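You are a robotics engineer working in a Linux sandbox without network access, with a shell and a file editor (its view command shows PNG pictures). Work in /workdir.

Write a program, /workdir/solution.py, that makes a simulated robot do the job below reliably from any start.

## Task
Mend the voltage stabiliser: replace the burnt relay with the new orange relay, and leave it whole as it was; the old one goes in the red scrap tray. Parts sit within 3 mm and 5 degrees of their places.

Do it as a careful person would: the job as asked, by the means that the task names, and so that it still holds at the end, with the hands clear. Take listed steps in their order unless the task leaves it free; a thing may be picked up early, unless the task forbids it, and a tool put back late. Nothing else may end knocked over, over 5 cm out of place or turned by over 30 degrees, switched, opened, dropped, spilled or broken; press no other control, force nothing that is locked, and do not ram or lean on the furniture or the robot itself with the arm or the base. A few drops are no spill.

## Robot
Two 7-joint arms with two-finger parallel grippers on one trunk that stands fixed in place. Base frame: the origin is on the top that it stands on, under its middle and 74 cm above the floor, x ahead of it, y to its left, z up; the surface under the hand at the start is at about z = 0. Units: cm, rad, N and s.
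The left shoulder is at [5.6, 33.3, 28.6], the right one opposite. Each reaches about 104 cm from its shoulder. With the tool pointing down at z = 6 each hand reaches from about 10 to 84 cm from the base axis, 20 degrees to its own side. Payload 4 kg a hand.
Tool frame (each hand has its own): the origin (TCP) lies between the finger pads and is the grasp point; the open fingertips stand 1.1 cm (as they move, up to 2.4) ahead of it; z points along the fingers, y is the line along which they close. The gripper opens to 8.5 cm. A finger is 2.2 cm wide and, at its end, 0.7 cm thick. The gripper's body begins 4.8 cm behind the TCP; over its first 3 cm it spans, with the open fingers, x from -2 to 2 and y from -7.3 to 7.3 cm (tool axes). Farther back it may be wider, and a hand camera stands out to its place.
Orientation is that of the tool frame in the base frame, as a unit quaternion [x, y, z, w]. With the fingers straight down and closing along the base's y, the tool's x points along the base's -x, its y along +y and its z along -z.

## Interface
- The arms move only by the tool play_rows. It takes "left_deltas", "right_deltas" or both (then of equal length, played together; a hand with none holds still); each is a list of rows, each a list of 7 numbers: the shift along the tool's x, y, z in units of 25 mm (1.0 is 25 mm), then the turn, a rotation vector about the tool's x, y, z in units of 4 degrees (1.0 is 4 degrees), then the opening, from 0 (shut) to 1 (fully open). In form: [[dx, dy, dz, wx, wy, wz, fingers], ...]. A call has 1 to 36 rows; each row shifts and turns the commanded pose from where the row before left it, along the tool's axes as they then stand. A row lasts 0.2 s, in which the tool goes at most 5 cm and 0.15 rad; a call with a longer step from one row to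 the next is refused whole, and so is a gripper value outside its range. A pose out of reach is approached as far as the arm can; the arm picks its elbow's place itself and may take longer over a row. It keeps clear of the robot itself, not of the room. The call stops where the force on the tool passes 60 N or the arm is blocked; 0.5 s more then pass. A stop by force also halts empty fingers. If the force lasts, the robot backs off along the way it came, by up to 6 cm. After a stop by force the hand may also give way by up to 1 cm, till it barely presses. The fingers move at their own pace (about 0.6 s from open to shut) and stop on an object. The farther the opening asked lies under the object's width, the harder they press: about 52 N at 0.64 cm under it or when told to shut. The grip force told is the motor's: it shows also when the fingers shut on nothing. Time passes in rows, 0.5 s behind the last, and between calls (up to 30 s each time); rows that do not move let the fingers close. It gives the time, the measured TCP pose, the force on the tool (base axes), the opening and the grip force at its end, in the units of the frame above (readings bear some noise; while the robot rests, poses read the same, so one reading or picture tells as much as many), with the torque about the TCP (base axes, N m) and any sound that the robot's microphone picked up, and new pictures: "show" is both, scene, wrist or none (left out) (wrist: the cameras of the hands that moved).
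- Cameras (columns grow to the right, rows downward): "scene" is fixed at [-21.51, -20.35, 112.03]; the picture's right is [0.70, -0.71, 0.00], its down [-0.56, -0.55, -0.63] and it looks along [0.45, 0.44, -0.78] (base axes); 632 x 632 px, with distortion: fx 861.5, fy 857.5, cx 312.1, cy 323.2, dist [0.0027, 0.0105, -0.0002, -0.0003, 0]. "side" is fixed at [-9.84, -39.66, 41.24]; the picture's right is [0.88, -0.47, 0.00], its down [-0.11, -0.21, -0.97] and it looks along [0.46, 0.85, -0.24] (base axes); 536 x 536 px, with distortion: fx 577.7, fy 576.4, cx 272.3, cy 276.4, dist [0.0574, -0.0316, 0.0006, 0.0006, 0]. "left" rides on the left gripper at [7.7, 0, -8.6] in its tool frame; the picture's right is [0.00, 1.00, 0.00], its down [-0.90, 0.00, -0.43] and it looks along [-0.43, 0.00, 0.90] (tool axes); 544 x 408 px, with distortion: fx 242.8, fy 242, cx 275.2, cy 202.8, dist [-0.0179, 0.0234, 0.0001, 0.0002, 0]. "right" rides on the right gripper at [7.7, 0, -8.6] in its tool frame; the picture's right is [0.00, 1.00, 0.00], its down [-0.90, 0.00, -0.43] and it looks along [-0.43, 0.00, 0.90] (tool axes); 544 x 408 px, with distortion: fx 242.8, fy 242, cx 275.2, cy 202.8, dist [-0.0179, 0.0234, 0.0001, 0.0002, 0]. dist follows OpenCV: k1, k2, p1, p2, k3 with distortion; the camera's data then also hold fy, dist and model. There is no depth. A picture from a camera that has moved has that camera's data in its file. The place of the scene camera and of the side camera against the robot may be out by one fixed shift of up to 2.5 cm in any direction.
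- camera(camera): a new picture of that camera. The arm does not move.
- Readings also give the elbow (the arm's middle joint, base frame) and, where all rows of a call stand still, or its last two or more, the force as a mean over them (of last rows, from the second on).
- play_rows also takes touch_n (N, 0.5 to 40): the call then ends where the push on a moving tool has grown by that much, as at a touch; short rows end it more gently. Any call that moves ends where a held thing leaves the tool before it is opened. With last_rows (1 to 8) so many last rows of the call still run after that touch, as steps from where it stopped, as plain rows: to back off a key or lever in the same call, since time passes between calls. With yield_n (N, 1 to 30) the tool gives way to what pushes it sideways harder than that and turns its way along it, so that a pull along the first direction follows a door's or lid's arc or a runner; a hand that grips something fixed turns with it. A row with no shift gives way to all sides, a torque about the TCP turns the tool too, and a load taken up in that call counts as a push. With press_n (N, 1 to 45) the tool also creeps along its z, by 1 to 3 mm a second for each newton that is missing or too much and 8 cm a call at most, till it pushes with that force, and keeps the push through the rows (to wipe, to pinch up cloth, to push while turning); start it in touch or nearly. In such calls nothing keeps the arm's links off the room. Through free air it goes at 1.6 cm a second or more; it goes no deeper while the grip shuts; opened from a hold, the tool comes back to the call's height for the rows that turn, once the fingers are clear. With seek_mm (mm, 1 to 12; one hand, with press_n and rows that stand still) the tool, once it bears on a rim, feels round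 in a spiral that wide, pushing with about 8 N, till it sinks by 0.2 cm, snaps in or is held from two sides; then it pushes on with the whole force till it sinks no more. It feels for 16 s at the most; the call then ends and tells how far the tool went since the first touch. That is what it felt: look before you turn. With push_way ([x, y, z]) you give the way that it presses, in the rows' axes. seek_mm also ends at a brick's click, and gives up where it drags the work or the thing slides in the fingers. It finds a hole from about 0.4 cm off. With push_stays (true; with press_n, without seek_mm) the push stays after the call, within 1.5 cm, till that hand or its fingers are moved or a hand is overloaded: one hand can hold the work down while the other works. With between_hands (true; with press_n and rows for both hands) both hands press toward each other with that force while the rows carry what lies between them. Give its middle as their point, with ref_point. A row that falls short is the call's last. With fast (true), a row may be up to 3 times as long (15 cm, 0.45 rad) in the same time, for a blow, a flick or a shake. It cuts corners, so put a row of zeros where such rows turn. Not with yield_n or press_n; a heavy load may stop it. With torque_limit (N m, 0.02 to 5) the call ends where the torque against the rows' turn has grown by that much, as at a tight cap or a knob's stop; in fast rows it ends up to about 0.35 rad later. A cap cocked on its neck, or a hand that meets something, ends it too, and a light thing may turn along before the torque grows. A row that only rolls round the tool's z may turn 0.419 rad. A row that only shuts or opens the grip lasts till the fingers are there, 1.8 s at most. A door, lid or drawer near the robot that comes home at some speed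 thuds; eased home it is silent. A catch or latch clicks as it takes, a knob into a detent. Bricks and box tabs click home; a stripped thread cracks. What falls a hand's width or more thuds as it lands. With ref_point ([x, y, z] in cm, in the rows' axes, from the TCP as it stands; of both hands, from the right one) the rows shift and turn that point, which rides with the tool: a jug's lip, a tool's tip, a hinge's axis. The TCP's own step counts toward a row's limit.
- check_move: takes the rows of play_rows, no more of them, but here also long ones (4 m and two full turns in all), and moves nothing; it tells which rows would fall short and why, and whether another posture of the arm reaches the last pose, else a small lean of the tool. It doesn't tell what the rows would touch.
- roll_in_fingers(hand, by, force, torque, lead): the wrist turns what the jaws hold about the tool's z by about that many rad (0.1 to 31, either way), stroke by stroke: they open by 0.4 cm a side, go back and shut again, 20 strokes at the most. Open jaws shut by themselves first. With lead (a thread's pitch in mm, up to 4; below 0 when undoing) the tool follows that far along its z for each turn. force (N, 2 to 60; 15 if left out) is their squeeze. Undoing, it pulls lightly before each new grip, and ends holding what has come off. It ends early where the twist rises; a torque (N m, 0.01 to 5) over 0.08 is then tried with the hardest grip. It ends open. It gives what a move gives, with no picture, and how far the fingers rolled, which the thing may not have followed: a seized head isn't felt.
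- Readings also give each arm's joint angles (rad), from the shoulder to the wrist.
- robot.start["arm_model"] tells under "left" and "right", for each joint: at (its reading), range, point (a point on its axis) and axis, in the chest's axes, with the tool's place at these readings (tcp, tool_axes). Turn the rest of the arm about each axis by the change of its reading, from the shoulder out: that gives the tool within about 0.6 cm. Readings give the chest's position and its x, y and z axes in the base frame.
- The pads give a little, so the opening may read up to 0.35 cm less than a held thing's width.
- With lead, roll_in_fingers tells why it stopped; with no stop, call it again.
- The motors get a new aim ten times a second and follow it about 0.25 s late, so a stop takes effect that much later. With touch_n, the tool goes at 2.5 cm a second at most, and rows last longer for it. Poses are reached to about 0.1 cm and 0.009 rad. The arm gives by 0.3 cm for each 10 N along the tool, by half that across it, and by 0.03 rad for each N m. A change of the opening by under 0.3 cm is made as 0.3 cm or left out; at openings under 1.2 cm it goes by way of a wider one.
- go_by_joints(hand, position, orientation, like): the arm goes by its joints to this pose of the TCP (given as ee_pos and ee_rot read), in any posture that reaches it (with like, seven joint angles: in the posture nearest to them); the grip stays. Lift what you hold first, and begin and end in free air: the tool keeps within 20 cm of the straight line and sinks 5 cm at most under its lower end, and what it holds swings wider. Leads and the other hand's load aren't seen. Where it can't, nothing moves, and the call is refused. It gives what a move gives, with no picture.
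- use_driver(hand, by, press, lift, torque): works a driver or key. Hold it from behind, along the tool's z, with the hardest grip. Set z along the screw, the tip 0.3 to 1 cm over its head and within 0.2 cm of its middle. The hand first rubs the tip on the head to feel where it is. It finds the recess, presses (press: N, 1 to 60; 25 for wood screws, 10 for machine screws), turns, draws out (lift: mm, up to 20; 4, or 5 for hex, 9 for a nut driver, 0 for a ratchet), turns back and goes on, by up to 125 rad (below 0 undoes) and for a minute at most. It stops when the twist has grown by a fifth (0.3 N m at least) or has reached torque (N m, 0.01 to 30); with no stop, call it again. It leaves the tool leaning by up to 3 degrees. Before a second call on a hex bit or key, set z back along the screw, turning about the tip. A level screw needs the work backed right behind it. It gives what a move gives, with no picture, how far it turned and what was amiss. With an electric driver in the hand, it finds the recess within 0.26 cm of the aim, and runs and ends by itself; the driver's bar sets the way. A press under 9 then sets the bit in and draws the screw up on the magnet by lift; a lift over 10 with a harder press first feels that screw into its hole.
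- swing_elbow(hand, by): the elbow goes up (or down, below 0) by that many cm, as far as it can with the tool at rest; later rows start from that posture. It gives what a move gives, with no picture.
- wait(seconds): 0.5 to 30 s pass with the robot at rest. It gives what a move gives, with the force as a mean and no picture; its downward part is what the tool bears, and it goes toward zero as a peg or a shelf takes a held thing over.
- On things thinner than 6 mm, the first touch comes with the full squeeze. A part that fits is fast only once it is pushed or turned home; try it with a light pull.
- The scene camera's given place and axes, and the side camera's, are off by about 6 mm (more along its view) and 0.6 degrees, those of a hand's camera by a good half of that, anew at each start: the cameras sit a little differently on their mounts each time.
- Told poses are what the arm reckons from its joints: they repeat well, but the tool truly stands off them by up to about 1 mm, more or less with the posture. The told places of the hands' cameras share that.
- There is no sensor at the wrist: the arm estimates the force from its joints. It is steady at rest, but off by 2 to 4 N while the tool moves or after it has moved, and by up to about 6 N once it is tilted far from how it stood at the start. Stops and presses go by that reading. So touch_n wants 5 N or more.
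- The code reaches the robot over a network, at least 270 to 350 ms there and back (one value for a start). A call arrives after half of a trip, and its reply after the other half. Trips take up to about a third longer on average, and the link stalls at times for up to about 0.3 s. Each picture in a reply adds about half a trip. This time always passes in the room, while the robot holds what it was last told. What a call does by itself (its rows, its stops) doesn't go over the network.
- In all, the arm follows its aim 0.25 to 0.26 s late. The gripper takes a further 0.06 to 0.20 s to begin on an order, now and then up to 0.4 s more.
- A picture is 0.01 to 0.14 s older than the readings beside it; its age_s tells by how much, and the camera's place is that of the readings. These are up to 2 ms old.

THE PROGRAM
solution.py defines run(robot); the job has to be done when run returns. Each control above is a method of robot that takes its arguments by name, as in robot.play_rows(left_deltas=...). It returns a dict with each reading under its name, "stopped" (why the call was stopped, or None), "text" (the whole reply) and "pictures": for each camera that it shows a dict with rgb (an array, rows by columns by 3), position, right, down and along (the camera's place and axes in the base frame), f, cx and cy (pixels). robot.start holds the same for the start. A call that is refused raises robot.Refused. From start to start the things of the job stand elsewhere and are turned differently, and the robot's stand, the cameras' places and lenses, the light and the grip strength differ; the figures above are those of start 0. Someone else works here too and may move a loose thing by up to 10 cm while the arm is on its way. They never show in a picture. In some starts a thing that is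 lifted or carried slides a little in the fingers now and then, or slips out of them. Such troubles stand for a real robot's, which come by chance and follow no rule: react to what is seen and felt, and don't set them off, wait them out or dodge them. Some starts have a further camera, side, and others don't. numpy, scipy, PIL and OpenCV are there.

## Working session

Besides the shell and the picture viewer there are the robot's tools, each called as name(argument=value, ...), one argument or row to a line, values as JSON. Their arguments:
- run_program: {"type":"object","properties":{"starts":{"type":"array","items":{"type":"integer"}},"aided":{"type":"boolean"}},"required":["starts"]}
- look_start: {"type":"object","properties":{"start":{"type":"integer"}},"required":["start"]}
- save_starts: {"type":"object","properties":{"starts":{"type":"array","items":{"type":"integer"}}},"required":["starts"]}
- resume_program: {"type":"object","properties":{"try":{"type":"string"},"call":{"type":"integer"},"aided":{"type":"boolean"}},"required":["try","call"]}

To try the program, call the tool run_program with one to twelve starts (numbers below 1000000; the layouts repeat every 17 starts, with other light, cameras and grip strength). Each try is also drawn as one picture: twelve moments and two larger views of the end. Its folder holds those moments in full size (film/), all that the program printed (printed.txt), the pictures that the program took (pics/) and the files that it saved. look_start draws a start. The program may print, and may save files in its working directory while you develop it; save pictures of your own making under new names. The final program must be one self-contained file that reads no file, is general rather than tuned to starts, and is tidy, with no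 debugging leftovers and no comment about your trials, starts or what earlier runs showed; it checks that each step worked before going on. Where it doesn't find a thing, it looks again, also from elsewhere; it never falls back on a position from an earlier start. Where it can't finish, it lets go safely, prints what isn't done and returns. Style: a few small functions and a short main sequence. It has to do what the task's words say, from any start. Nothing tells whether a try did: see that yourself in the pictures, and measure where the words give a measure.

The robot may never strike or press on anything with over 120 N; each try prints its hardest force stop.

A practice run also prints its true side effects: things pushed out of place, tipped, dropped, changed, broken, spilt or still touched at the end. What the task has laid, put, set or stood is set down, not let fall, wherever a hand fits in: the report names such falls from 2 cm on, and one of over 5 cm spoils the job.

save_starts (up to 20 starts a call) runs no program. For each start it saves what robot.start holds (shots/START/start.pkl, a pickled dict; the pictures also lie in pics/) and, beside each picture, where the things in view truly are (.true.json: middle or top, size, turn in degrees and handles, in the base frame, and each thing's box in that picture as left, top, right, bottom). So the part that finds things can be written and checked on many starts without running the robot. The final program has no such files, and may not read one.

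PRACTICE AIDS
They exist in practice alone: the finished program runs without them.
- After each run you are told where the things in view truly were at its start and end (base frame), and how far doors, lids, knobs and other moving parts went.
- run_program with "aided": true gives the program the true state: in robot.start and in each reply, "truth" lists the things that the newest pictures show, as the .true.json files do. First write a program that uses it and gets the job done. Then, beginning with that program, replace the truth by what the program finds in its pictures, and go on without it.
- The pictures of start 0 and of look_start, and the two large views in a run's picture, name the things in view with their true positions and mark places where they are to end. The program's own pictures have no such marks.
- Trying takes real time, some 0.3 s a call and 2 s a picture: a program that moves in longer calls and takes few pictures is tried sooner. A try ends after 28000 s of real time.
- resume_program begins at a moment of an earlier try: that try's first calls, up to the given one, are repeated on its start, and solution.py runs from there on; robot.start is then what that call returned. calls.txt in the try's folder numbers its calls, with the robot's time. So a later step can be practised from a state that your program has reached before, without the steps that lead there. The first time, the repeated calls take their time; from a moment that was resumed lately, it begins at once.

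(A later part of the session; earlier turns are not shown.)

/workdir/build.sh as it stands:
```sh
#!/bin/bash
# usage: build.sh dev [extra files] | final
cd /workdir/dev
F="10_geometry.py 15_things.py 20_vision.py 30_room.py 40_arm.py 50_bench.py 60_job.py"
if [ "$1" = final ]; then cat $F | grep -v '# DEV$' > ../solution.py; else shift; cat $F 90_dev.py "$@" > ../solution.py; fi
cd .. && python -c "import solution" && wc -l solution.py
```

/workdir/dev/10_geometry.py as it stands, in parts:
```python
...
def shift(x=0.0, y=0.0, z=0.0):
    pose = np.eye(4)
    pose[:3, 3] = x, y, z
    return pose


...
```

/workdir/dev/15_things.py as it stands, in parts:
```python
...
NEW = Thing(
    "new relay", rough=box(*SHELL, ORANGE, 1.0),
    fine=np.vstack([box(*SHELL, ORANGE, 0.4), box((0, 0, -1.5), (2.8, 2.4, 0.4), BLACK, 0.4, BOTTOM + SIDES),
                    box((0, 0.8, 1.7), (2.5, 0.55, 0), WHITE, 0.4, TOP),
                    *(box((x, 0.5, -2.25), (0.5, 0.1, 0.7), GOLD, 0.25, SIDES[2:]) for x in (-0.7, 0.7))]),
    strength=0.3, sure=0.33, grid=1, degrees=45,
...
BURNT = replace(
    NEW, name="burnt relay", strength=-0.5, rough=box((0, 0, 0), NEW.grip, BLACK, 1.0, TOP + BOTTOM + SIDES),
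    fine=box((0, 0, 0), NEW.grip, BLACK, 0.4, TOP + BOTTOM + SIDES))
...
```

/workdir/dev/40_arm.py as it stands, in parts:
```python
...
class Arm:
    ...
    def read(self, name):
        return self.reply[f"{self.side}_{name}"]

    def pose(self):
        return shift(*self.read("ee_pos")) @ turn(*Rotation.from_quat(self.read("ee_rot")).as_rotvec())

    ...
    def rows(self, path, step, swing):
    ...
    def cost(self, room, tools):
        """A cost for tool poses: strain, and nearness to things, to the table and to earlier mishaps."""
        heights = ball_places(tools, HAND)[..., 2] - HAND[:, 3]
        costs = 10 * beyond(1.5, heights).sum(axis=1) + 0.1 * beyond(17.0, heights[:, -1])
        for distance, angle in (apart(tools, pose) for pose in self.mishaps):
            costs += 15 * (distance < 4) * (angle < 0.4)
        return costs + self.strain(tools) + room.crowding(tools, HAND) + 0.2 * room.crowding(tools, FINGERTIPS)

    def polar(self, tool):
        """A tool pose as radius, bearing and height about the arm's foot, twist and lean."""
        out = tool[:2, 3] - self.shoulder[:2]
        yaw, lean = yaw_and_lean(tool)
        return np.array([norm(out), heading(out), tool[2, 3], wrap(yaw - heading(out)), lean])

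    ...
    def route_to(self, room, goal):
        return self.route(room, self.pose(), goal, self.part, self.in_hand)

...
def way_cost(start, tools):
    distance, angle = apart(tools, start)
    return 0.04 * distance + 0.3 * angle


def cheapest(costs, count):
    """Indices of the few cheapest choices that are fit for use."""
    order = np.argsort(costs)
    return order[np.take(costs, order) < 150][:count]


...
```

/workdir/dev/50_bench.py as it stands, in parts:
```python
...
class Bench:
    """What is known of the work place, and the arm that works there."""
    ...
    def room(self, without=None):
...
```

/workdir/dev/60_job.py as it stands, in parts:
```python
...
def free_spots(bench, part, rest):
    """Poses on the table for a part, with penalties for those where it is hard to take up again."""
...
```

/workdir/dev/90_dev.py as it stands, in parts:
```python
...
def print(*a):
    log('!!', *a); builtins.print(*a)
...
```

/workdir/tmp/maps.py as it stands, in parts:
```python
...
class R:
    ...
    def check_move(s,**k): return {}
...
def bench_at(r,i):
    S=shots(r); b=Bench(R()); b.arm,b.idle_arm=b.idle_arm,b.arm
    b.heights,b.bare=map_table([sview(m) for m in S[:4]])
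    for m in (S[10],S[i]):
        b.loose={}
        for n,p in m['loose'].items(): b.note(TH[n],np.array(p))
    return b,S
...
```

```bash
cd /workdir && cat dev/40_arm.py dev/50_bench.py
```

```text
# ---------------------------------------------------------------- the arms

FULL_OPENING = 8.5
HOVER = 6.0
# Balls (x, y, z, radius) in the tool frame around the knuckles, the cameras, the hand and the wrist.
HAND = np.array([(0, 3.2, -2, 1.5), (0, -3.2, -2, 1.5), (0, 4.6, -6, 2.2), (0, -4.6, -6, 2.2),
                 (8, 0, -9.3, 2.6), (6, 3, -15, 2.5), (6, -3, -15, 2.5), (-4, 0, -11, 2.4),
                 (0, 0, -10, 4.4), (0, 0, -16, 4.6), (0, 0, -23, 5), (0, 0, -31, 7)])
FINGERTIPS = np.array([(0, 2.6, 1.2, 1.2), (0, -2.6, 1.2, 1.2)])


class Arm:
    """One arm: its last readings, what it holds, and its moves."""

    def __init__(self, robot, side):
        model = robot.start["arm_model"][side]
        joints = np.array([*model["point"], model["tcp"]]) + robot.start["chest position"]
        self.robot, self.side, self.reply = robot, side, robot.start
        self.shoulder = np.array([*joints[0, :2], joints[1, 2]])
        self.links = norm(np.diff(joints[1::2], axis=0), axis=1)
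        self.roll_sign = np.sign(model["axis"][0][2])
        self.outward = np.sign(self.shoulder[1])
        self.opening = FULL_OPENING
        self.part, self.in_hand = None, None
        self.mount_error = np.zeros(6)
        self.sounds, self.mishaps = [], []

    def read(self, name):
        return self.reply[f"{self.side}_{name}"]

    def pose(self):
        return shift(*self.read("ee_pos")) @ turn(*Rotation.from_quat(self.read("ee_rot")).as_rotvec())

    def look(self):
        return View(self, self.robot.camera(camera=self.side)["pictures"][self.side])

    def rows(self, path, step, swing):
        rows = []
        for a, b in zip([self.pose(), *path], path):
            move = inv(a) @ b
            spin = Rotation.from_matrix(move[:3, :3]).as_rotvec()
            count = int(max(norm(move[:3, 3]) / step, norm(spin) / swing)) + 1
            for i in range(count):
                ahead = move[:3, 3] @ turn(*spin * i / count)[:3, :3]
                rows.append([*ahead / count / 2.5, *np.degrees(spin) / count / 4,
                             self.opening / FULL_OPENING])
        return np.array(rows).tolist()

    def follow(self, path, step=3.5, **options):
        """Move through the poses of path. Returns why the arm stopped early, or None."""
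        rows = self.rows(path, step, 0.13)
        for i in range(0, len(rows), 36):
            self.reply = self.robot.play_rows(**{f"{self.side}_deltas": rows[i:i + 36]}, **options)
            self.sounds.append(self.reply.get("heard") or "")
            if self.part and self.read("opening") < min(self.part.grip) - 0.5:
                part, self.part = self.part, None
                raise Lost(part, self.pose(), "has left the fingers")
            if self.reply["stopped"]:
                break
        return self.reply["stopped"]

    def can_follow(self, path):
        try:
            reply = self.robot.check_move(**{f"{self.side}_deltas": self.rows(path, 100, 3)})
        except self.robot.Refused:
            return False
        return f"{self.side} hand would fall short" not in reply

    def rise(self, height, step=2.5, **options):
        return self.follow([shift(z=height) @ self.pose()], step, **options)

    def fingers(self, opening):
        self.opening = min(opening, FULL_OPENING)
        self.follow([self.pose()])

    def press(self, force, **options):
        self.follow([self.pose()] * 8, press_n=force, push_way=(-self.pose()[2, :3]).tolist(), **options)

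    def ease_off(self):
        for _ in range(6):
            if self.read("ft_force")[2] > 10:
                self.rise(0.022 * self.read("ft_force")[2], 0.3)

    def let_go(self):
        self.part = None
        self.fingers(self.read("opening") + 1.2)
        self.rise(HOVER)
        self.fingers(FULL_OPENING)

    def last_heard(self, sound, other):
        """Whether a sound was heard, and the other one not since."""
        sounds = " ".join(self.sounds)
        return sounds.rfind(sound) > sounds.rfind(other)

    def strain(self, tools):
        """A cost for tool poses that bring the arm, with its elbow up, near the ends of its joints."""
        upper, fore, hand = self.links
        span = tools[:, :3, 3] - hand * tools[:, :3, 2] - self.shoulder
        length, along, hinge = norm(span, axis=1), unit(span), unit(np.cross([0, 0, 1], span))
        cosine = np.clip((length ** 2 + fore ** 2 - upper ** 2) / (2 * length * fore), -1, 1)[:, None]
        forearm = cosine * along + np.sqrt(1 - cosine ** 2) * np.cross(hinge, along)
        x, y, z = np.einsum("nij,ni->jn", tools[:, :3, :3], forearm)
        forward_bend = np.sum(np.cross(forearm, tools[:, :3, 2]) * hinge, axis=1)
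        return (10 * beyond(26.0, length) + beyond(length, 67.0) + beyond(16.0, norm(span[:, :2], axis=1))
                + 300 * beyond(np.arccos(np.clip(z, -1, 1)), 1.8) + 100 * beyond(0.25, forward_bend)
                + 30 * beyond(np.abs(np.arctan2(y, x)), 2.6) + 30 * beyond(np.abs(heading(span.T)), 1.9))

    def cost(self, room, tools):
        """A cost for tool poses: strain, and nearness to things, to the table and to earlier mishaps."""
        heights = ball_places(tools, HAND)[..., 2] - HAND[:, 3]
        costs = 10 * beyond(1.5, heights).sum(axis=1) + 0.1 * beyond(17.0, heights[:, -1])
        for distance, angle in (apart(tools, pose) for pose in self.mishaps):
            costs += 15 * (distance < 4) * (angle < 0.4)
        return costs + self.strain(tools) + room.crowding(tools, HAND) + 0.2 * room.crowding(tools, FINGERTIPS)

    def polar(self, tool):
        """A tool pose as radius, bearing and height about the arm's foot, twist and lean."""
        out = tool[:2, 3] - self.shoulder[:2]
        yaw, lean = yaw_and_lean(tool)
        return np.array([norm(out), heading(out), tool[2, 3], wrap(yaw - heading(out)), lean])

    def from_polar(self, radius, bearing, height, twist, lean):
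        point = apply(flat(*self.shoulder[:2], bearing), [radius, 0, height])
        return tool_pose(point, bearing + twist, lean)

    def route(self, room, start, goal, part, in_hand):
        """The lowest clear way: up, round the arm's foot, and down."""
        a, b = self.polar(start), self.polar(goal)
        if np.allclose(start, self.pose()):
            joints = self.read("joint angles")
            twist = self.roll_sign * (joints[4] + joints[6])
            a[3] = twist + wrap(a[3] - twist)
        load = [(*apply(in_hand, ball[:3]), ball[3]) for ball in (part.balls if part else ())]
        balls, arcs = np.vstack([HAND, FINGERTIPS, *load]), []
        for height in range(8, 45, 2):
            a[2], b[2] = max(a[2], height), max(b[2], height)
            arc = np.array([self.from_polar(*point) for point in np.linspace(a, b, 25)])
            arcs.append((room.crowding(arc, balls).sum() + 0.2 * self.strain(arc).max() + 0.1 * height, arc))
        return [*min(arcs, key=lambda entry: entry[0])[1][::3], goal]

    def route_to(self, room, goal):
        return self.route(room, self.pose(), goal, self.part, self.in_hand)

    def travel(self, room, goal):
        stopped = self.follow(self.route_to(room, goal))
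        if stopped or apart(self.pose(), goal)[0] > 1.0:
            raise Trouble(f"the {self.side} hand did not get to its place ({stopped})")

    def travel_to_best(self, room, tools, penalties, above=0.0):
        """Travel to, or above, the cheapest of the tool poses that is in reach, and give its index."""
        for index in cheapest(penalties + self.cost(room, tools) + way_cost(self.pose(), tools), 30):
            goal = shift(z=above) @ tools[index]
            if self.can_follow([*self.route_to(room, goal), tools[index]]):
                self.travel(room, goal)
                return index
        raise Trouble(f"the {self.side} hand finds no way to its place")


def way_cost(start, tools):
    distance, angle = apart(tools, start)
    return 0.04 * distance + 0.3 * angle


def cheapest(costs, count):
    """Indices of the few cheapest choices that are fit for use."""
    order = np.argsort(costs)
    return order[np.take(costs, order) < 150][:count]


def grips(arm, room, part, at):
    """The ways to pinch a part between two of its side faces: (cost, tool pose in the part's frame)."""
    underside = at[2, 3] - np.abs(at[2, :3]) @ part.grip / 2
    for axis, side, lean in product((0, 1), (1, -1), np.radians(np.arange(-60, 61, 5))):
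        across, width = side * at[:3, axis], part.grip[axis]
        lowest = at[2, 3] - 0.7 * np.cos(lean) - 1.1 * abs(np.sin(lean))
        middle = flat(*at[:2, 3], heading(across), at[2, 3] + max(underside + 0.3 - lowest, 0))
        if abs(across[2]) < 0.75:
            tool = middle @ turn(y=-np.arcsin(across[2])) @ tool_pose((0, 0, 0), np.pi / 2, lean)
            tool = tool @ shift(z=0.7 - fingertip_lead(width))
            yield arm.cost(room, tool[None])[0] + 4 * lean ** 2 + width, inv(at) @ tool


def choose_grip(arm, room, part, at, goals, penalties):
    """The grip with which the arm best takes the part to one of the goals."""
    choices = []
    for cost, grip in grips(arm, room, part, at):
        if cost < 150 and len(goals):
            costs = cost + penalties + arm.cost(room, goals @ grip) + way_cost(at @ grip, goals @ grip)
            choices.append((costs.min(), grip, goals[costs.argmin()]))
    for index in cheapest([choice[0] for choice in choices], 20):
        _, grip, goal = choices[index]
        above, above_goal = shift(z=HOVER) @ [at, goal] @ grip
        onward = arm.route(room, above, above_goal, part, inv(grip))
        log('   grip?', round(_, 1), arm.polar(at @ grip), goal[:3, 3], arm.polar(goal @ grip))  # DEV
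        if arm.can_follow([*arm.route_to(room, above), at @ grip, *onward, goal @ grip]):
            return grip
    raise Trouble(f"the {arm.side} hand finds no way to move the {part.name}")


# ---------------------------------------------------------------- knowing where things are

class Bench:
    """What is known of the work place, and the arm that works there."""

    def __init__(self, robot):
        self.arm, self.idle_arm = Arm(robot, "right"), Arm(robot, "left")
        self.heights, self.bare = np.full(CELLS.shape[:2], LEVELS[-1]), np.zeros(CELLS.shape[:2], bool)
        self.overview, self.surveys = [], 0
        self.loose = {}  # the poses of the things that rest by themselves
        self.lost_at = {}
        self.seats = {COVER: COVER_SEAT, NEW: shift(*SOCKETS.mean(axis=0))}  # in the stabiliser's frame
        self.seated = {COVER, BURNT}

    def seat(self, part):
        return self.where(STABILISER) @ self.seats[part]

    def where(self, thing):
        if thing in self.seated:
            return self.seat(thing)
        if thing not in self.loose:
            self.locate(thing)
        return self.loose[thing]

    def note(self, thing, pose):
        """From now on the thing's own shape stands for it in the map."""
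        self.loose[thing] = pose
        centre, size = thing.blocks[0]
        self.heights[footprint(pose @ shift(*centre), size, 2.0)] = 0

    def forget(self, thing, near):
        thing = STABILISER if thing in self.seated else thing
        self.loose.pop(thing, None)
        self.lost_at[thing], self.overview = near, []

    def room(self, without=None):
        poses = dict(self.loose)
        if STABILISER in poses and COVER in self.seated:
            poses[COVER] = self.seat(COVER)
        poses.pop(without, None)
        things = [(pose @ shift(*centre), size) for thing, pose in poses.items() for centre, size in thing.blocks]
        feet = [(shift(*arm.shoulder), (9, 9, 50)) for arm in (self.arm, self.idle_arm)]
        mast = [(shift(), (12, 10, 26)), (shift(x=-6), (13, 5, 100))]
        return Room(self.heights, self.bare, things + feet + mast)

    def change_arms(self):
        arm = self.arm
        arm.travel(self.room(), arm.from_polar(28, 0.3 * arm.outward, 38, arm.polar(arm.pose())[3], 0))
        self.arm, self.idle_arm = self.idle_arm, arm

    def survey(self):
        """Look over the table from high up, from other places each time."""
        arm, views = self.arm, []
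        radius, offset = (28, 22)[self.surveys % 2], (0, -18, 15)[self.surveys % 3]
        self.surveys += 1
        for bearing in np.radians(np.add((45, 5, -40, -80), offset)) * arm.outward:
            arm.travel(self.room(), arm.from_polar(radius, bearing, 38, 0, 0.2))
            views.append(arm.look())
        heights, bare = map_table(views)
        self.overview, self.heights, self.bare = views, np.minimum(self.heights, heights), self.bare | bare
        return views

    def close_view(self, point, twist, distance):
        """A slanting picture of a point from one side."""
        yaw = heading(point - self.arm.shoulder) + twist
        ahead = np.array([7.7, 0, -8.6]) + distance * unit([-0.3, 0, 0.95])
        options = np.array(list(product((-0.6, -0.3, 0, 0.3, 0.6), np.arange(-0.55, 0.7, 0.15), (0, 4, 8))))
        tools = np.array([tool_pose(point, yaw + more, lean) @ shift(*-ahead) @ shift(z=-back)
                          for more, lean, back in options])
        self.arm.travel_to_best(self.room(), tools, (options - (0, -0.1, 0)) ** 2 @ (4, 8, 0.2))
        return self.arm.look()

    def places(self, thing, near):
        """Where a thing may rest: on or beside the bare table and, if it is a part, on other things."""
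        heights, cells = self.room().heights, np.s_[::thing.grid, ::thing.grid]
        if near is None:
            open_cells = ndimage.distance_transform_edt(~self.bare) < (5 if thing.grip else 12)
            return CELLS[cells][open_cells[cells]]
        close = norm(CELLS[..., :2] - near[:2, 3], axis=-1) < 18
        layers = [(heights < 8, 0.0)]
        if thing.grip:
            on_case = footprint(self.where(STABILISER) @ shift(*CASE[0]), CASE[1], 3)
            layers += [(heights < 8, 2.0), *((on_case, level) for level in (5.0, 7.4, 9.5, 11.5))]
        return np.vstack([CELLS[cells][(close & layer)[cells]] + (0, 0, level) for layer, level in layers])

    def guesses(self, thing, views, places):
        """Poses at which the views show something like the thing, the likeliest first."""
        others = np.full((1, 3), np.inf)
        if thing.grip == NEW.grip:
            filled = (SOCKETS[:, 0] != self.seats[NEW][0, 3]) | (BURNT in self.seated)
            others = apply(self.where(STABILISER), SOCKETS[filled])
        fits = []
        for rest in thing.rests[:2]:
            clear = norm((places + rest[:3, 3])[:, None] - others, axis=2).min(axis=1) > 3
            fits += find(views, thing, rest, coloured(views, thing, rest, places[clear]), 12,
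                         ANYHOW if places[:, 2].any() else ON_ITS_LEVEL)
        for score, pose in sorted(fits, key=lambda fit: -fit[0]):
            if score > 0.2 and norm(others - pose[:3, 3], axis=1).min() > 2.5:
                others = np.vstack([others, pose[:3, 3]])
                report('   guess', thing, score, pose)  # DEV
                yield pose

    def inspect(self, thing, guess, earlier_views):
        """Fit a thing, in whichever way it rests, to close pictures from two sides."""
        point = apply(guess, thing.fine[:, POINT].mean(axis=0))
        views = [self.close_view(point, twist, 21 if thing.grip else 25) for twist in (1.3, -1.3)]
        if thing is STABILISER:
            return self.calibrate(views, earlier_views, guess)
        fits = []
        for rest in thing.rests:
            fits += find(views, thing, rest, around((*guess[:2, 3], 0), 2, 1), 8)
            askew = find(views, thing, rest, around((guess - rest)[:3, 3], 2, 1), 8, ANYHOW)
            fits += [(score - 0.12, pose) for score, pose in askew]
        return best(fits)

    def calibrate(self, views, earlier_views, guess):
        """Fit the stabiliser together with the camera's mount."""
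        mount_error = self.arm.mount_error
        pose = refine(views, STABILISER.rough, guess, WITH_MOUNT, (1.2, 0.6))
        pose = refine(earlier_views + views, STABILISER.fine, pose, WITH_MOUNT, (0.4, 0.4))
        score, pose = best(match(views, STABILISER, guess) for guess in spun_in_place(pose, 180))
        if score < 0.6:
            self.arm.mount_error = mount_error
            return 0.0, None
        log('   mount', self.arm.mount_error[:3], np.degrees(self.arm.mount_error[3:]))  # DEV
        return score, pose

    def locate(self, thing):
        """Seek a thing about the place where it was lost, or else all over the table."""
        near = self.lost_at.get(thing)
        if near is None:
            views = self.overview or self.survey()
        else:
            views = [self.close_view(np.array([*near[:2, 3], 7]), twist, 29) for twist in (-1.4, 0, 1.4)]
        for _, guess in zip(range(3), self.guesses(thing, views, self.places(thing, near))):
            score, pose = self.inspect(thing, guess, views)
            report('inspect', thing, score, pose)  # DEV
            if score > thing.sure + 0.1:
                return self.note(thing, pose)
        raise Lost(thing, None, "was not found")

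    def check(self, thing):
        """Look at a thing from where the hand is, and give its corrected pose."""
        if thing in self.seated:
            return self.check(STABILISER) @ self.seats[thing]
        expected, views = self.loose[thing], [self.arm.look()]
        turns = spun_in_place(expected, 90 if thing is NEW and expected[2, 2] > 0.99 else 360)
        fits = [match(views, thing, guess) for guess in placed(turns, around((0, 0, 0), 0.7, 0.7))]
        score, pose = max(fits, key=lambda fit: fit[0] - 0.08 * apart(fit[1], expected)[0])
        report('check', thing, score, pose)  # DEV
        if score < thing.sure:
            raise Lost(thing, expected, "is not where it was")
        self.loose[thing] = pose
        return pose

    def confirm(self, thing):
        """Make sure that a thing has stayed as it was while the hand came close."""
        thing = STABILISER if thing in self.seated else thing
        score = likeness([self.arm.look()], thing.fine, self.loose[thing][None], 0.4)[0]
        report('confirm', thing, score, self.loose[thing])  # DEV
        if score < thing.sure - 0.15:
            raise Lost(thing, self.loose[thing], "has moved")
```

```bash
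cd /workdir && cat dev/60_job.py dev/90_dev.py dev/x_drop.py
```

```text
# ---------------------------------------------------------------- handling the parts

def pick(bench, part, goals, penalties=0.0):
    """Take a part up in a grip that suits the goals."""
    arm, at = bench.arm, bench.where(part)
    grip = choose_grip(arm, bench.room(without=part), part, at, goals, penalties)
    arm.travel(bench.room(), shift(z=HOVER) @ at @ grip)
    at, expected = bench.check(part), at
    if apart(at, expected)[1] > 0.4:
        raise Trouble(f"the {part.name} is turned")
    width = np.abs(grip[:3, 1]) @ part.grip
    arm.fingers(width + (1.2 if part in bench.seated else 2.0))
    if arm.follow([shift(z=HOVER - 1) @ at @ grip, at @ grip], 1.0, touch_n=10):
        raise Lost(part, at, "did not go between the fingers")
    bench.confirm(part)
    arm.fingers(0)
    if abs(arm.read("opening") - width) > 0.6:
        raise Lost(part, at, "is not properly between the fingers")
    arm.part, arm.in_hand, arm.sounds = part, inv(grip), []
    pull_free(bench, part)


def pull_free(bench, part):
    arm = bench.arm
    bench.loose.pop(part, None)
    try:
        arm.rise(2.2, 0.25)
    finally:
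        if arm.last_heard("pop", "snap"):
            bench.seated.discard(part)
    if arm.read("ft_force")[2] < -20:
        arm.rise(-2.2, 0.25)
        arm.let_go()
        raise Trouble(f"the {part.name} does not come free")
    bench.seated.discard(part)
    arm.rise(HOVER - 2.2)


def bring(bench, part, goals, penalties=0.0):
    """Bring a part over the best of the goals, and give that goal's index."""
    arm = bench.arm
    if arm.part is not part:
        pick(bench, part, goals, penalties)
    return arm.travel_to_best(bench.room(), goals @ inv(arm.in_hand), penalties, HOVER)


def set_down(bench, goal):
    arm, part = bench.arm, bench.arm.part
    tool = goal @ inv(arm.in_hand)
    if arm.follow([shift(z=HOVER - 1) @ tool, shift(z=1.5) @ tool], 1.0, touch_n=8):
        raise Trouble(f"something is under the {part.name}")
    if not arm.follow([shift(z=-2.5) @ tool], 0.15, touch_n=6):
        raise Trouble(f"nothing bears the {part.name}")
    log('   set', arm.pose()[:3, 3] - tool[:3, 3])  # DEV
    bench.loose[part] = goal
    arm.let_go()


def free_spots(bench, part, rest):
    """Poses on the table for a part, with penalties for those where it is hard to take up again."""
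    arm, seat, room = bench.arm, bench.seat(part), bench.room(without=part)
    goals, penalties = room.spots(part, rest)
    penalties += 0.1 * apart(goals, seat)[0]
    if rest[2, 2] > 0.9:
        later = sorted(grips(arm, room, part, seat), key=lambda entry: entry[0])[:12]
        penalties += np.min([cost - later[0][0] + arm.cost(room, goals @ grip) for cost, grip in later], axis=0)
    else:
        grip = inv(rest) @ tool_pose(rest[:3, 3], heading(-rest[:, 2]), 0.85) @ shift(z=-1.8)
        penalties += 20 + arm.cost(room, goals @ grip)
    for other, pose in bench.loose.items():
        if other.grip and other is not part:
            penalties += 0.1 * beyond(18.0, apart(goals, pose)[0])
    return goals, penalties


def put_aside(bench, part, rests):
    goals, penalties = map(np.concatenate, zip(*(free_spots(bench, part, rest) for rest in rests)))
    set_down(bench, goals[bring(bench, part, goals, penalties)])
    bench.check(part)


def push_home(bench, part):
    """Push the held part into its seat, feeling about for it if need be. Tells whether it snapped in."""
    arm = bench.arm
    tool = bench.check(STABILISER) @ bench.seats[part] @ inv(arm.in_hand)
    if arm.follow([shift(z=HOVER - 1) @ tool, shift(z=2.2) @ tool], 1.0, touch_n=8):
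        return False
    bench.confirm(STABILISER)
    arm.sounds = []
    arm.follow([shift(z=-0.3) @ tool], 0.15, touch_n=8)
    touch = arm.pose()[2, 3] - tool[2, 3]
    log('   touch', arm.pose()[:3, 3] - tool[:3, 3], arm.sounds)  # DEV
    arm.press(45)
    if not arm.last_heard("snap", "pop"):
        log('   NO SNAP', arm.pose()[:3, 3] - tool[:3, 3], arm.sounds)  # DEV
        arm.ease_off()
        arm.follow([shift(z=touch + 0.6) @ tool], 0.5)
        arm.press(40, seek_mm=4)
        arm.press(45)
    log('   pressed', arm.pose()[:3, 3] - tool[:3, 3], arm.sounds)  # DEV
    arm.ease_off()
    log('   eased', arm.pose()[:3, 3] - tool[:3, 3], arm.read('ft_force'))  # DEV
    return arm.last_heard("snap", "pop")


# ---------------------------------------------------------------- the job

def look_around(bench, work):
    if work not in bench.loose:
        bench.change_arms()
    for thing in (work, TRAY, NEW):
        bench.where(thing)


def stand_up(bench, part):
    for _ in range(4):
        if bench.arm.part is not part and bench.where(part)[2, 2] > 0.9:
            return
        put_aside(bench, part, part.rests[:3])
    raise Trouble(f"the {part.name} does not stand")


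def take_off(bench, part):
    if bench.arm.part is part or bench.where(part)[2, 3] > part.rests[0][2, 3] + 3:
        put_aside(bench, part, part.rests[:1])


def single_out(bench, part):
    """The burnt relay is the one whose top is not orange."""
    view = bench.close_view(apply(bench.where(STABILISER), BOARD[0]), 0.0, 22)
    tops = [apply(bench.where(STABILISER), around(socket + (0, -0.2, 1.7), 0.6, 0.3)) for socket in SOCKETS]
    orange = np.array([np.median(view.strength(points, ORANGE)) for points in tops])
    log('   orange', orange)  # DEV
    burnt = orange < (orange.min() + orange.max()) / 2 - 0.1
    if burnt.sum() != 1:
        raise Lost(part, bench.where(STABILISER), "does not stand out")
    bench.seats[part] = bench.seats[NEW] = shift(*SOCKETS[burnt][0])


def scrap(bench, part):
    in_tray = spun([shift(z=TRAY_FLOOR) @ rest for rest in part.rests], 30)
    index = bring(bench, part, bench.where(TRAY) @ in_tray)
    tray = bench.check(TRAY)
    set_down(bench, tray @ in_tray[index])
    if apart(bench.check(TRAY), tray)[0] > 2:
        raise Lost(part, tray, "may have missed the tray")


def fit(bench, part):
    if part not in bench.seated:
        if bench.arm.part is not part:
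            stand_up(bench, part)
        bring(bench, part, bench.seat(part)[None])
        if not push_home(bench, part):
            raise Trouble(f"the {part.name} did not snap in")
        bench.seated.add(part)
        bench.arm.let_go()
    score = likeness([bench.arm.look()], part.fine, bench.seat(part)[None], 0.4)[0]
    report('seated', part, score, bench.seat(part))  # DEV


def recover(bench, trouble):
    """Get clear after trouble, and put down what is held unless only its goal has to be found again."""
    arm = bench.arm
    arm.mishaps.append(arm.pose())
    if isinstance(trouble, Lost):
        bench.forget(trouble.thing, trouble.near)
    if not arm.part:
        arm.let_go()
    elif not isinstance(trouble, Lost):
        arm.rise(HOVER)
        put_aside(bench, arm.part, arm.part.rests[:3])


def attempt(bench, step, thing):
    """Try a step a few times. Tells whether it worked."""
    trouble = None
    for _ in range(8):
        try:
            if trouble:
                recover(bench, trouble)
            step(bench, thing)
            return True
        except (Trouble, bench.arm.robot.Refused) as error:
            trouble = error
            print(f"Trouble: {error}.")
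    return False


def run(robot):
    bench = Bench(robot)
    steps = [(look_around, STABILISER), (stand_up, NEW), (take_off, COVER), (single_out, BURNT),
             (scrap, BURNT), (fit, NEW), (fit, COVER)]
    while steps and attempt(bench, *steps[0]):
        steps.pop(0)
    for step, thing in steps:
        print(f"Not done: {step.__name__.replace('_', ' ')} the {thing.name}.")
    bench.arm.rise(HOVER)


# DEV harness: logging only
import json, sys, time, builtins
np.set_printoptions(precision=2, suppress=True, linewidth=200)
def log(*a):
    with open('log.txt', 'a') as f: builtins.print(*a, file=f)
def print(*a):
    log('!!', *a); builtins.print(*a)
KNOWN = {}
TRUE = {'stabiliser': 'voltage stabiliser', 'scrap tray': 'red scrap tray', 'new relay': 'orange relay', 'burnt relay': 'burnt relay', 'cover': 'clear cover'}
def note_truth(r):
    T = r.get('truth') or []
    for x in sorted(T, key=lambda x: x['name'] != 'voltage stabiliser'):
        n = x['name']
        if 'centre' not in x or len(x.get('size', [])) < 3 or n not in TRUE.values(): continue
        if n == 'orange relay':
            s = KNOWN.get('voltage stabiliser')
            if 8.9 < x['centre'][2] < 9.3 and (s is None or 4 < norm(np.subtract(x['centre'], s['centre'])[:2]) < 6): continue
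        KNOWN[n] = {k: x.get(k) for k in ('centre', 'yaw', 'tilt')}
def report(tag, thing, score, pose):
    x = KNOWN.get(TRUE[thing.name]); e = ''
    if x and pose is not None:
        c = apply(pose, (0, 0, {'cover': -2.7, 'stabiliser': 3.9, 'scrap tray': 1.5}.get(thing.name, -0.43)))
        e = f"err {c - x['centre']} yaw {np.degrees(wrap(heading(pose[:, 0]) - np.radians(x['yaw']))):.1f} tilt {np.degrees(np.arccos(np.clip(pose[2, 2], -1, 1))):.0f}/{x['tilt']}"
    log(f'{tag} #{SHOT[0] - 1}', thing.name, round(score, 2), None if pose is None else pose[:3, 3], e)
SHOT = [0]
def _look(self):
    r = self.robot.camera(camera=self.side); note_truth(r); SHOT[0] += 1
    f = sys._getframe(1); tags = []
    while f and len(tags) < 3:
        if f.f_code.co_name[0] != '<': tags.append(f.f_code.co_name)
        f = f.f_back
    with open('meta.txt', 'a') as o: builtins.print(json.dumps(dict(tag=' '.join(tags), side=self.side, tool=self.pose().tolist(), opening=self.read('opening'), mount=self.mount_error.tolist(), known=KNOWN, loose={t.name: p.tolist() for t, p in BENCH[0].loose.items()}, held=self.part and (self.pose() @ self.in_hand).tolist())), file=o)
    if self.part and KNOWN: report('   held', self.part, 0, self.pose() @ self.in_hand)
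    return View(self, r['pictures'][self.side])
Arm.look = _look
BENCH = [None]
_attempt = attempt
def attempt(bench, step, thing):
    BENCH[0] = bench
    log('==', step.__name__, thing.name, 't', bench.arm.reply.get('time'), 'cpu', round(time.process_time()))
    return _attempt(bench, step, thing)


# DEV harness: makes parts fall, to practise the recovery
DROPS = {'new relay': 1, 'burnt relay': 1, 'cover': 1}
_run = run
def run(robot):
    rng = np.random.default_rng(int(robot.start['pictures']['left']['f'] * 1000) + 1)
    play = robot.play_rows
    st = dict(part=None, left=None)
    def play_rows(**k):
        arm = BENCH[0].arm; key = arm.side + '_deltas'
        if arm.part is not st['part']:
            st['part'] = arm.part
            st['left'] = int(rng.integers(11, 32)) if arm.part and DROPS[arm.part.name] and rng.random() < (1 if arm.part is BURNT else 0.65) else None
        if st['left'] is not None and key in k and len(k) == 1:
            rows = k[key]
            if len(rows) > st['left']:
                n = st['left']; DROPS[arm.part.name] -= 1; st['left'] = None
                wide = (arm.read('opening') + 0.8) / 8.5
                rows = (rows[:n] + [r[:6] + [wide] for r in rows[n:n + 3]])[:36]
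                play(**{key: rows}); log('DROP', arm.part.name)
                r = play(**{key: [[0] * 7]}); r['stopped'] = 'left the tool'
                return r
            st['left'] -= len(rows)
        return play(**k)
    robot.play_rows = play_rows
    _run(robot)
```

```bash
cd /workdir && cat tmp/data.py tmp/vis.py tmp/maps.py tmp/sum.py tmp/t.py; ls runs/022_start21; tail -40 runs/022_start21/log.txt
```

```text
import sys,glob,json,os; sys.path.insert(0,'/workdir')
import numpy as np, cv2
from mont import mont
def shots(r):
    fs=sorted(f for f in glob.glob(f'/workdir/runs/{r}/pics/*.png') if not os.path.basename(f).startswith('000') and ('left' in f or 'right' in f))
    out=[]
    for f,l in zip(fs,open(f'/workdir/runs/{r}/meta.txt')):
        m=json.loads(l); m['file']=f; m['run']=r; m['tool']=np.array(m['tool']); m['i']=len(out); out.append(m)
    return out
def picture(m):
    p=json.load(open(m['file'][:-3]+'json')); p['rgb']=cv2.imread(m['file'])[...,::-1].copy(); return p
RUNS=[os.path.basename(os.path.dirname(f)) for f in sorted(glob.glob('/workdir/runs/*/meta.txt')) if int(f.split('/')[-2][:3])>=12]
def runs(*n): return [r for r in RUNS if int(r[:3]) in n]
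import sys,time; sys.path.insert(0,'/workdir/tmp')
from data import *
for f in ('10_geometry','15_things','20_vision','30_room'): exec(compile(open(f'/workdir/dev/{f}.py').read(),f,'exec'))
np.set_printoptions(precision=2,suppress=True,linewidth=200)
class FA:
    def __init__(s): s.mount_error=np.zeros(6)
    def pose(s): return s.m['tool']
    def read(s,n): return s.m['opening']
    def view(s,m): s.m=m; v=View(s,picture(m)); v.m=m; return v
def case(m):
    k=m['known']['voltage stabiliser']; return flat(*k['centre'][:2],np.radians(k['yaw']+180))
def err(P,T): return np.r_[P[:3,3]-T[:3,3],np.degrees(Rotation.from_matrix(P[:3,:3]@T[:3,:3].T).as_rotvec())]
def draw(v,items,k=2,crop=None):
    im=np.where(np.isnan(v.rgb),v.whole*0.6+(90,0,90),v.whole); im=cv2.resize(np.uint8(im.clip(0,255))[...,::-1],None,fx=k,fy=k,interpolation=cv2.INTER_CUBIC)
    for shape,P in items:
        pts=v.profiles(shape,P[None],np.zeros(1))[3]
        for u in v.pixels(pts): cv2.circle(im,tuple(np.int32(np.clip((u+0.5)*k-0.5,-999,9999)*16).tolist()),12,(0,255,0),-1,cv2.LINE_AA,4)
    if crop: im=cv2.getRectSubPix(im,(crop,crop),tuple(map(float,v.pixels(v.seen(items[0][1])[:3,3])*k)))
    return im
def sheet(ims,cols,labels=None,scale=1,out='/workdir/tmp/m.png'):
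    for i,t in enumerate(ims): cv2.imwrite(f'/workdir/tmp/t{i}.png',t)
    mont([f'/workdir/tmp/t{i}.png' for i in range(len(ims))],out,cols,scale,labels)
def true(m,n):
    x=m['known'][n]; P=shift(*x['centre'])@turn(z=np.radians(x['yaw']))@turn(x=np.radians(90*round(x['tilt']/90)))
    return P@shift(z={'clear cover':2.7,'voltage stabiliser':-3.9,'red scrap tray':-1.5}.get(n,0.45 if x['tilt']>45 else 0.4))
def calibrated(r):
    S=shots(r); a=FA(); V=[a.view(m) for m in S if m['tag'] in('survey','study')]
    if len(V)>4:
        MS=(.35,.35,.35,.007,.007,.007)
        P=refine(V[4:],STABILISER.rough,case(S[3]),WITH_MOUNT,(1.2,0.6)); refine(V,STABILISER.fine,P,WITH_MOUNT,(0.4,0.4))
    return S,a
CAL=[r for r in RUNS if any(m['tag']=='study' for m in shots(r))]

def view(m):
    a=FA(); a.mount_error=np.array(m['mount']); return a.view(m)
import sys,pickle; sys.path.insert(0,'/workdir')
from data import *
import solution as s
from solution import *
from vis import FA, sheet
import builtins; print=builtins.print; s.log=lambda *a: None
class R:
    Refused=KeyError
    start=pickle.load(open('/workdir/shots/5/start.pkl','rb'))
    def check_move(s,**k): return {}
TH={t.name:t for t in (STABILISER,TRAY,NEW,BURNT,COVER)}
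def sview(m):
    a=FA(); a.mount_error=np.array(m['mount']); a.m=m; return View(a,picture(m))
def bench_at(r,i):
    S=shots(r); b=Bench(R()); b.arm,b.idle_arm=b.idle_arm,b.arm
    b.heights,b.bare=map_table([sview(m) for m in S[:4]])
    for m in (S[10],S[i]):
        b.loose={}
        for n,p in m['loose'].items(): b.note(TH[n],np.array(p))
    return b,S
def mapim(room):
    im=cv2.applyColorMap(np.uint8(room.heights.clip(0,27)*9),cv2.COLORMAP_JET); im[room.bare]=255
    im[::10,::10]=0
    return cv2.resize(im[::-1,:30:-1],None,fx=4,fy=4,interpolation=0)
if __name__=='__main__':
    ims=[]
    for r in runs(*map(int,sys.argv[1:])):
        if len(shots(r))>10: b,S=bench_at(r,10); ims+=[mapim(b.room())]
    sheet(ims+[cv2.imread(S[1]['file']),cv2.imread(S[3]['file'])],3)
import sys,glob,re,numpy as np
np.set_printoptions(precision=2,suppress=True,linewidth=200)
E={}
for n in sys.argv[1:]:
  for d in sorted(glob.glob(f'/workdir/runs/{int(n):03d}_*')):
    L=open(d+'/log.txt').read().splitlines(); step=''; out=[]; g=[]
    for l in L:
        if l.startswith('=='): step=' '.join(l.split()[1:3])
        m=re.match(r'\s*(\w+) #(\d+) ([a-z ]+) (-?[\d.]+) (?:\[.*?\]|None)(?: err \[(.*?)\] yaw (\S+))?',l)
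        if m:
            e=[float(x) for x in m[5].split()]+[(float(m[6])+90)%180-90] if m[5] else [0]*4
            E.setdefault((m[1],m[3]),[]).append([float(m[4]),np.hypot(*e[:2]),abs(e[2]),abs(e[3])])
            if m[1] in('held','check','inspect') and (max(np.abs(e[:3]))>0.28 or abs(e[3])>2.5): out.append(f'{m[1]}#{m[2]} {m[3]} {m[4]} {np.array(e)}')
        if l.startswith('!!') or 'NO SNAP' in l: out.append(f'[{step}] '+l.strip()[:110])
        if 'grip?' in l: g.append(round(float(l.split()[1])))
    print(d.split('/')[-1],'grips',g,'sets',sum(' set ' in l for l in L),*['\n     '+o for o in out[:14]])
for k,e in sorted(E.items()): e=np.array(e); print(k,len(e),'like',np.sort(e[:,0])[:3],'med err',np.median(e[:,1:],axis=0))
from maps import *
b,S=bench_at('022_start21',22); arm=b.arm; T=S[22]['tool']; arm.pose=lambda:T; arm.part=BURNT; arm.in_hand=inv(T)@np.array(S[22]['held']); b.seated=set(); b.seats[BURNT]=b.seats[NEW]
goals,pen=map(np.concatenate,zip(*(free_spots(b,BURNT,r) for r in BURNT.rests[:3]))); tools=goals@inv(arm.in_hand); room=b.room()
c=pen+arm.cost(room,tools)+way_cost(T,tools)
for i in cheapest(c,30)[::6]: print(c[i].round(1),goals[i][:3,3],arm.polar(tools[i]))
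print(arm.polar(T))
from vis import true,draw
ims=[]
for r,idx in (('022_start25',(18,19,20,21,22)),):
  S=shots(r); V=[sview(S[i]) for i in idx]; T=true(S[22],'clear cover')
  print([likeness([v],COVER.fine,T[None],0.2)[0].round(2) for v in V],[likeness([v],COVER.rough,T[None],0.8)[0].round(2) for v in V],[v.strength(apply(T,[(0,0,0.25)]),DARK) for v in V])
# hood edge contrast
H=box((0,0,-3.75),(16.2,6.2,5.5),(1,0,0),1.0,TOP+SIDES+BOTTOM); D=[]
for r in runs(19,21,22):
  for m in shots(r):
    if 'cover' in m['loose'] and m['tag'].startswith('check') and norm(np.array(m['loose']['cover'])[:2,3]-m['tool'][:2,3])<3 or (r=='022_start25' and 18<=m['i']<=20):
        v=sview(m); T=true(m,'clear cover'); _,_,_,pts,ac=v.profiles(H,T[None],np.zeros(1))
        rgb=v.sample(v.rgb,pts[:,None]+np.array([-0.6,0.5])[:,None]*ac[:,None]); D+=list(rgb[np.isfinite(rgb).all((1,2))].reshape(-1,6)); ims.append(draw(v,[(H,T),(COVER.fine,T)],2,560))
D=np.array(D); o=D[:,3:]
for n,k in (('wood',(o[:,0]>1.3*o[:,2])),('mat',o[:,2]>1.25*o[:,0]),('white',(o.min(1)>110)&(np.ptp(o,axis=1)<25))): print(n,k.sum(),np.median(D[k],0).round(),(D[k,:3]-D[k,3:]).std(0).round())
sheet(ims[:8],4,scale=0.7)
calls.txt
film
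film.png
log.txt
meta.txt
pics
printed.txt
solution.py
   guess #5 scrap tray 0.92 [35.48 25.54  0.  ] err [-0.02  0.04  0.  ] yaw 179.9 tilt 0/0
inspect #7 scrap tray 0.97 [35.54 25.48  0.  ] err [ 0.04 -0.02  0.  ] yaw 0.2 tilt 0/0
   guess #7 new relay 0.82 [30.55 13.98  1.2 ] err [-0.09  0.04  0.  ] yaw 0.8 tilt 90/90
inspect #9 new relay 0.9 [30.59 13.98  1.2 ] err [-0.05  0.04  0.  ] yaw 0.6 tilt 90/90
== stand_up new relay t 89.4 cpu 31
   grip? 28.9 [31.36 -0.66  2.82 -0.25 -0.17] [40.  10.   1.2] [40.96 -0.59  2.82  1.9  -0.17]
check #10 new relay 0.87 [30.64 14.07  1.2 ] err [-0.    0.12  0.  ] yaw 0.4 tilt 90/90
confirm #11 new relay 0.69 [30.64 14.07  1.2 ] err [-0.    0.12  0.  ] yaw 0.4 tilt 90/90
   set [ 0.02 -0.05 -0.03]
check #12 new relay 0.91 [39.97  9.93  1.2 ] err [-0.02 -0.05  0.  ] yaw 0.0 tilt 90/90
   grip? 8.6 [41.42 -0.62  2.81 -1.21 -0.7 ] [40.   8.   2.6] [42.41 -0.67  3.66  1.72  0.87]
check #13 new relay 0.89 [39.98  9.98  1.2 ] err [-0.01 -0.01  0.  ] yaw 0.2 tilt 90/90
confirm #14 new relay 0.53 [39.98  9.98  1.2 ] err [-0.01 -0.01  0.  ] yaw 0.2 tilt 90/90
   set [ 0.    0.01 -0.09]
check #15 new relay 0.63 [39.9   7.91  2.6 ] err [ 0.    0.01 -0.03] yaw 0.7 tilt 0/0
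== take_off cover t 173.7 cpu 41
   grip? 5.5 [18.04 -0.77 15.3   2.27  0.09] [34.  40.   6.5] [28.72  0.25  8.3  -0.25  0.09]
check #16 stabiliser 0.93 [18.91 20.58  0.  ] err [-0.09 -0.02  0.  ] yaw -179.8 tilt 0/0
confirm #17 stabiliser 0.46 [18.91 20.58  0.  ] err [-0.09 -0.02  0.  ] yaw -179.8 tilt 0/0
   set [ 0.11  0.02 -0.02]
check #18 cover 0.99 [34.22 40.01  6.5 ] err [0.02 0.01 0.  ] yaw -180.0 tilt 0/0
== single_out burnt relay t 209.5 cpu 42
   orange [ 0.44 -0.21  0.14]
== scrap burnt relay t 214.6 cpu 43
   grip? 11.2 [18.2  -0.78 11.12 -0.85 -0.26] [35.54 25.48  3.  ] [30.58 -0.26  4.62 -1.32 -0.26]
check #20 stabiliser 0.89 [18.92 20.64  0.  ] err [-0.08  0.04  0.  ] yaw -179.7 tilt 0/0
confirm #21 stabiliser 0.4 [18.92 20.64  0.  ] err [-0.08  0.04  0.  ] yaw -179.7 tilt 0/0
   held #22 burnt relay 0 [35.53 25.46  9.04] err [ 0.03 -0.04  2.31] yaw -0.0 tilt 0/1
check #22 scrap tray 0.73 [35.59 25.54  0.  ] err [0.09 0.04 0.  ] yaw -0.0 tilt 0/0
!! Trouble: something is under the burnt relay.
!! Trouble: the left hand finds no way to its place.
!! Trouble: the left hand finds no way to its place.
!! Trouble: the left hand finds no way to its place.
!! Trouble: the left hand finds no way to its place.
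!! Trouble: the left hand finds no way to its place.
!! Trouble: the left hand finds no way to its place.
!! Trouble: the left hand finds no way to its place.
!! Not done: scrap the burnt relay.
!! Not done: fit the new relay.
!! Not done: fit the cover.
```

```bash
cd /workdir && sed -n 80,100p runs/022_start21/calls.txt | cut -c1-260; cat runs/022_start36/log.txt
```

```text
80 214.6 s play_rows
81 215.0 s camera
82 215.9 s check_move
83 219.0 s play_rows
84 219.4 s camera
85 221.3 s play_rows
86 223.8 s play_rows
87 224.2 s camera
88 225.9 s play_rows
89 228.6 s play_rows
90 229.9 s play_rows
91 230.6 s check_move
92 233.5 s play_rows
93 233.8 s camera
94 237.0 s play_rows
95 238.4 s play_rows
96 239.9 s check_move
97 240.4 s check_move
98 240.8 s check_move
99 241.2 s check_move
100 241.7 s check_move
== look_around stabiliser t 0.0 cpu 1
   guess #3 stabiliser 0.64 [21.68 20.44  0.  ] err [-0.12  0.24  0.  ] yaw 179.5 tilt 0/0
   mount [-0.09 -0.11 -0.4 ] [ 0.    0.27 -0.42]
inspect #5 stabiliser 0.84 [21.76 20.29  0.  ] err [-0.04  0.09  0.  ] yaw 179.4 tilt 0/0
   guess #5 scrap tray 0.91 [28.23 40.05  0.  ] err [-0.07  0.05  0.  ] yaw 179.4 tilt 0/0
inspect #7 scrap tray 0.97 [28.14 40.11  0.  ] err [-0.16  0.11  0.  ] yaw 179.5 tilt 0/0
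   guess #7 new relay 0.84 [39.06 32.41  1.2 ] err [-0.02 -0.02  0.  ] yaw 0.0 tilt 90/90
inspect #9 new relay 0.8 [39.03 32.34  1.2 ] err [-0.05 -0.09  0.  ] yaw -0.1 tilt 90/90
== stand_up new relay t 92.0 cpu 32
   grip? 16.5 [32.64 -0.04  2.88 -2.07 -0.52] [38.  18.   2.6] [36.1  -0.48  3.42  2.05  1.05]
check #10 new relay 0.79 [39.06 32.38  1.2 ] err [-0.02 -0.05  0.  ] yaw 0.0 tilt 90/90
confirm #11 new relay 0.58 [39.06 32.38  1.2 ] err [-0.02 -0.05  0.  ] yaw 0.0 tilt 90/90
   set [-0.05 -0.08 -0.09]
check #12 new relay 0.68 [38.03 17.89  2.6 ] err [ 0.03 -0.01 -0.03] yaw 0.3 tilt 0/0
== take_off cover t 132.8 cpu 38
   grip? 5.7 [20.25 -0.68 15.22 -1.01  0.  ] [14.  -8.   6.5] [41.78 -1.38  8.22 -0.19  0.  ]
   grip? 5.7 [20.33 -0.68 15.3  -1.   -0.09] [14.  -8.   6.5] [41.92 -1.38  8.3  -0.19 -0.09]
check #13 stabiliser 0.9 [21.85 20.3   0.  ] err [0.05 0.1  0.  ] yaw 179.6 tilt 0/0
confirm #14 stabiliser 0.47 [21.85 20.3   0.  ] err [0.05 0.1  0.  ] yaw 179.6 tilt 0/0
   set [-0.01 -0.05 -0.14]
check #15 cover 1.0 [13.95 -8.28  6.5 ] err [-0.05 -0.08  0.  ] yaw -179.7 tilt 0/0
== single_out burnt relay t 174.7 cpu 39
   orange [ 0.43 -0.26  0.18]
== scrap burnt relay t 180.2 cpu 39
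   grip? 12.2 [20.47 -0.69 11.15  2.15  0.17] [28.14 40.11  3.  ] [23.32  0.3   4.65  1.79  0.17]
check #17 stabiliser 0.97 [21.84 20.23  0.  ] err [0.04 0.03 0.  ] yaw 179.3 tilt 0/0
confirm #18 stabiliser 0.44 [21.84 20.23  0.  ] err [0.04 0.03 0.  ] yaw 179.3 tilt 0/0
   held #19 burnt relay 0 [28.05 40.14  9.  ] err [-0.05 -0.06 -0.03] yaw -0.4 tilt 0/1
check #19 scrap tray 0.66 [28.2 40.1  0. ] err [-0.1  0.1  0. ] yaw 179.7 tilt 0/0
   set [ 0.12 -0.02 -0.  ]
check #20 scrap tray 0.94 [28.2  40.08  0.  ] err [-0.1   0.08  0.  ] yaw 179.7 tilt 0/0
== fit new relay t 213.3 cpu 41
   grip? 8.5 [35.55 -0.44  4.27  0.44 -0.09] [21.84 20.23  9.5 ] [20.43 -0.68 11.17 -1.   -0.09]
check #21 new relay 0.83 [37.88 17.87  2.6 ] err [-0.12 -0.03 -0.03] yaw 0.0 tilt 0/0
confirm #22 new relay 0.61 [37.88 17.87  2.6 ] err [-0.12 -0.03 -0.03] yaw 0.0 tilt 0/0
   held #23 new relay 0 [21.83 20.22 15.44] err [0.03 0.12 0.11] yaw -0.5 tilt 0/0
check #23 stabiliser 0.67 [21.71 20.31  0.  ] err [-0.09  0.11  0.  ] yaw 179.6 tilt 0/0
   held #24 new relay 0 [21.69 20.32 11.77] err [-0.01  0.12  0.14] yaw -0.4 tilt 0/0
confirm #24 stabiliser 0.48 [21.71 20.31  0.  ] err [-0.09  0.11  0.  ] yaw 179.6 tilt 0/0
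   touch [0.05 0.02 0.76] ['']
   pressed [0.07 0.02 0.04] ['', 'snap']
   eased [0.06 0.02 0.04] [0.4, 0.7, 5.1]
seated #25 new relay 0.59 [21.71 20.31  9.5 ] err [-0.09  0.11 -0.03] yaw -0.4 tilt 0/0
== fit cover t 254.2 cpu 43
   grip? 2.7 [42.04 -1.38  8.22 -0.18  0.  ] [21.71 20.31 13.5 ] [20.2  -0.68 15.22 -1.    0.  ]
check #26 cover 1.0 [13.95 -8.28  6.5 ] err [-0.05 -0.08  0.  ] yaw -179.7 tilt 0/0
confirm #27 cover 1.0 [13.95 -8.28  6.5 ] err [-0.05 -0.08  0.  ] yaw -179.7 tilt 0/0
   held #28 cover 0 [21.66 20.27 19.52] err [-0.05 -0.    0.02] yaw 179.5 tilt 1/1
check #28 stabiliser 0.71 [21.74 20.33  0.  ] err [-0.06  0.13  0.  ] yaw 179.5 tilt 0/0
   held #29 cover 0 [21.79 20.32 15.71] err [-0.   -0.09  0.11] yaw 179.5 tilt 0/0
confirm #29 stabiliser 0.5 [21.74 20.33  0.  ] err [-0.06  0.13  0.  ] yaw 179.5 tilt 0/0
   touch [ 0.06 -0.11  0.18] ['']
   pressed [ 0.   -0.14  0.06] ['', 'snap']
   eased [-0.01 -0.14  0.06] [-1.3, -2.6, 4.2]
seated #30 cover 0.75 [21.74 20.33 13.5 ] err [-0.06  0.13  0.  ] yaw 179.5 tilt 0/0
```

```bash
cd /workdir && cat > tmp/t.py <<'E'
from maps import *
b,S=bench_at('022_start21',22); arm=b.arm; T=shift(z=2.3)@S[22]['tool']; arm.pose=lambda:T; arm.part=BURNT; arm.in_hand=inv(S[22]['tool'])@np.array(S[22]['held']); b.seated=set(); b.seats[BURNT]=b.seats[NEW]
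goals,pen=map(np.concatenate,zip(*(free_spots(b,BURNT,r) for r in BURNT.rests[:3]))); tools=goals@inv(arm.in_hand); room=b.room()
c=pen+arm.cost(room,tools)+way_cost(T,tools)
I=cheapest(c,30)[::10]
for i in I: print(c[i].round(1),goals[i][:3,3],arm.polar(tools[i]))
open('/workdir/dev/x_t.py','w').write(f'''

def run(robot):
    b = Bench(robot); arm = b.idle_arm; b.heights[:] = 0
    print(arm.read('joint angles'), arm.polar(arm.pose()))
    for tool in np.array({tools[I].tolist()}):
        path = [*arm.route_to(b.room(), shift(z=6) @ tool), tool]
        print([arm.polar(p) for p in path])
        try: print(robot.check_move(left_deltas=arm.rows(path, 100, 3))['text'])
        except Exception as e: print('refused', e)
''')
E
cd tmp && python t.py && cd .. && ./build.sh dev x_t.py
```

```text
3.1 [16.   4.   2.6] [31.09 -1.24  4.22 -0.33 -0.26]
3.4 [16.   2.   2.6] [32.94 -1.27  4.22 -0.57 -0.26]
3.5 [14.   2.   2.6] [32.43 -1.31  4.22  0.27 -0.26]
1002 solution.py
```

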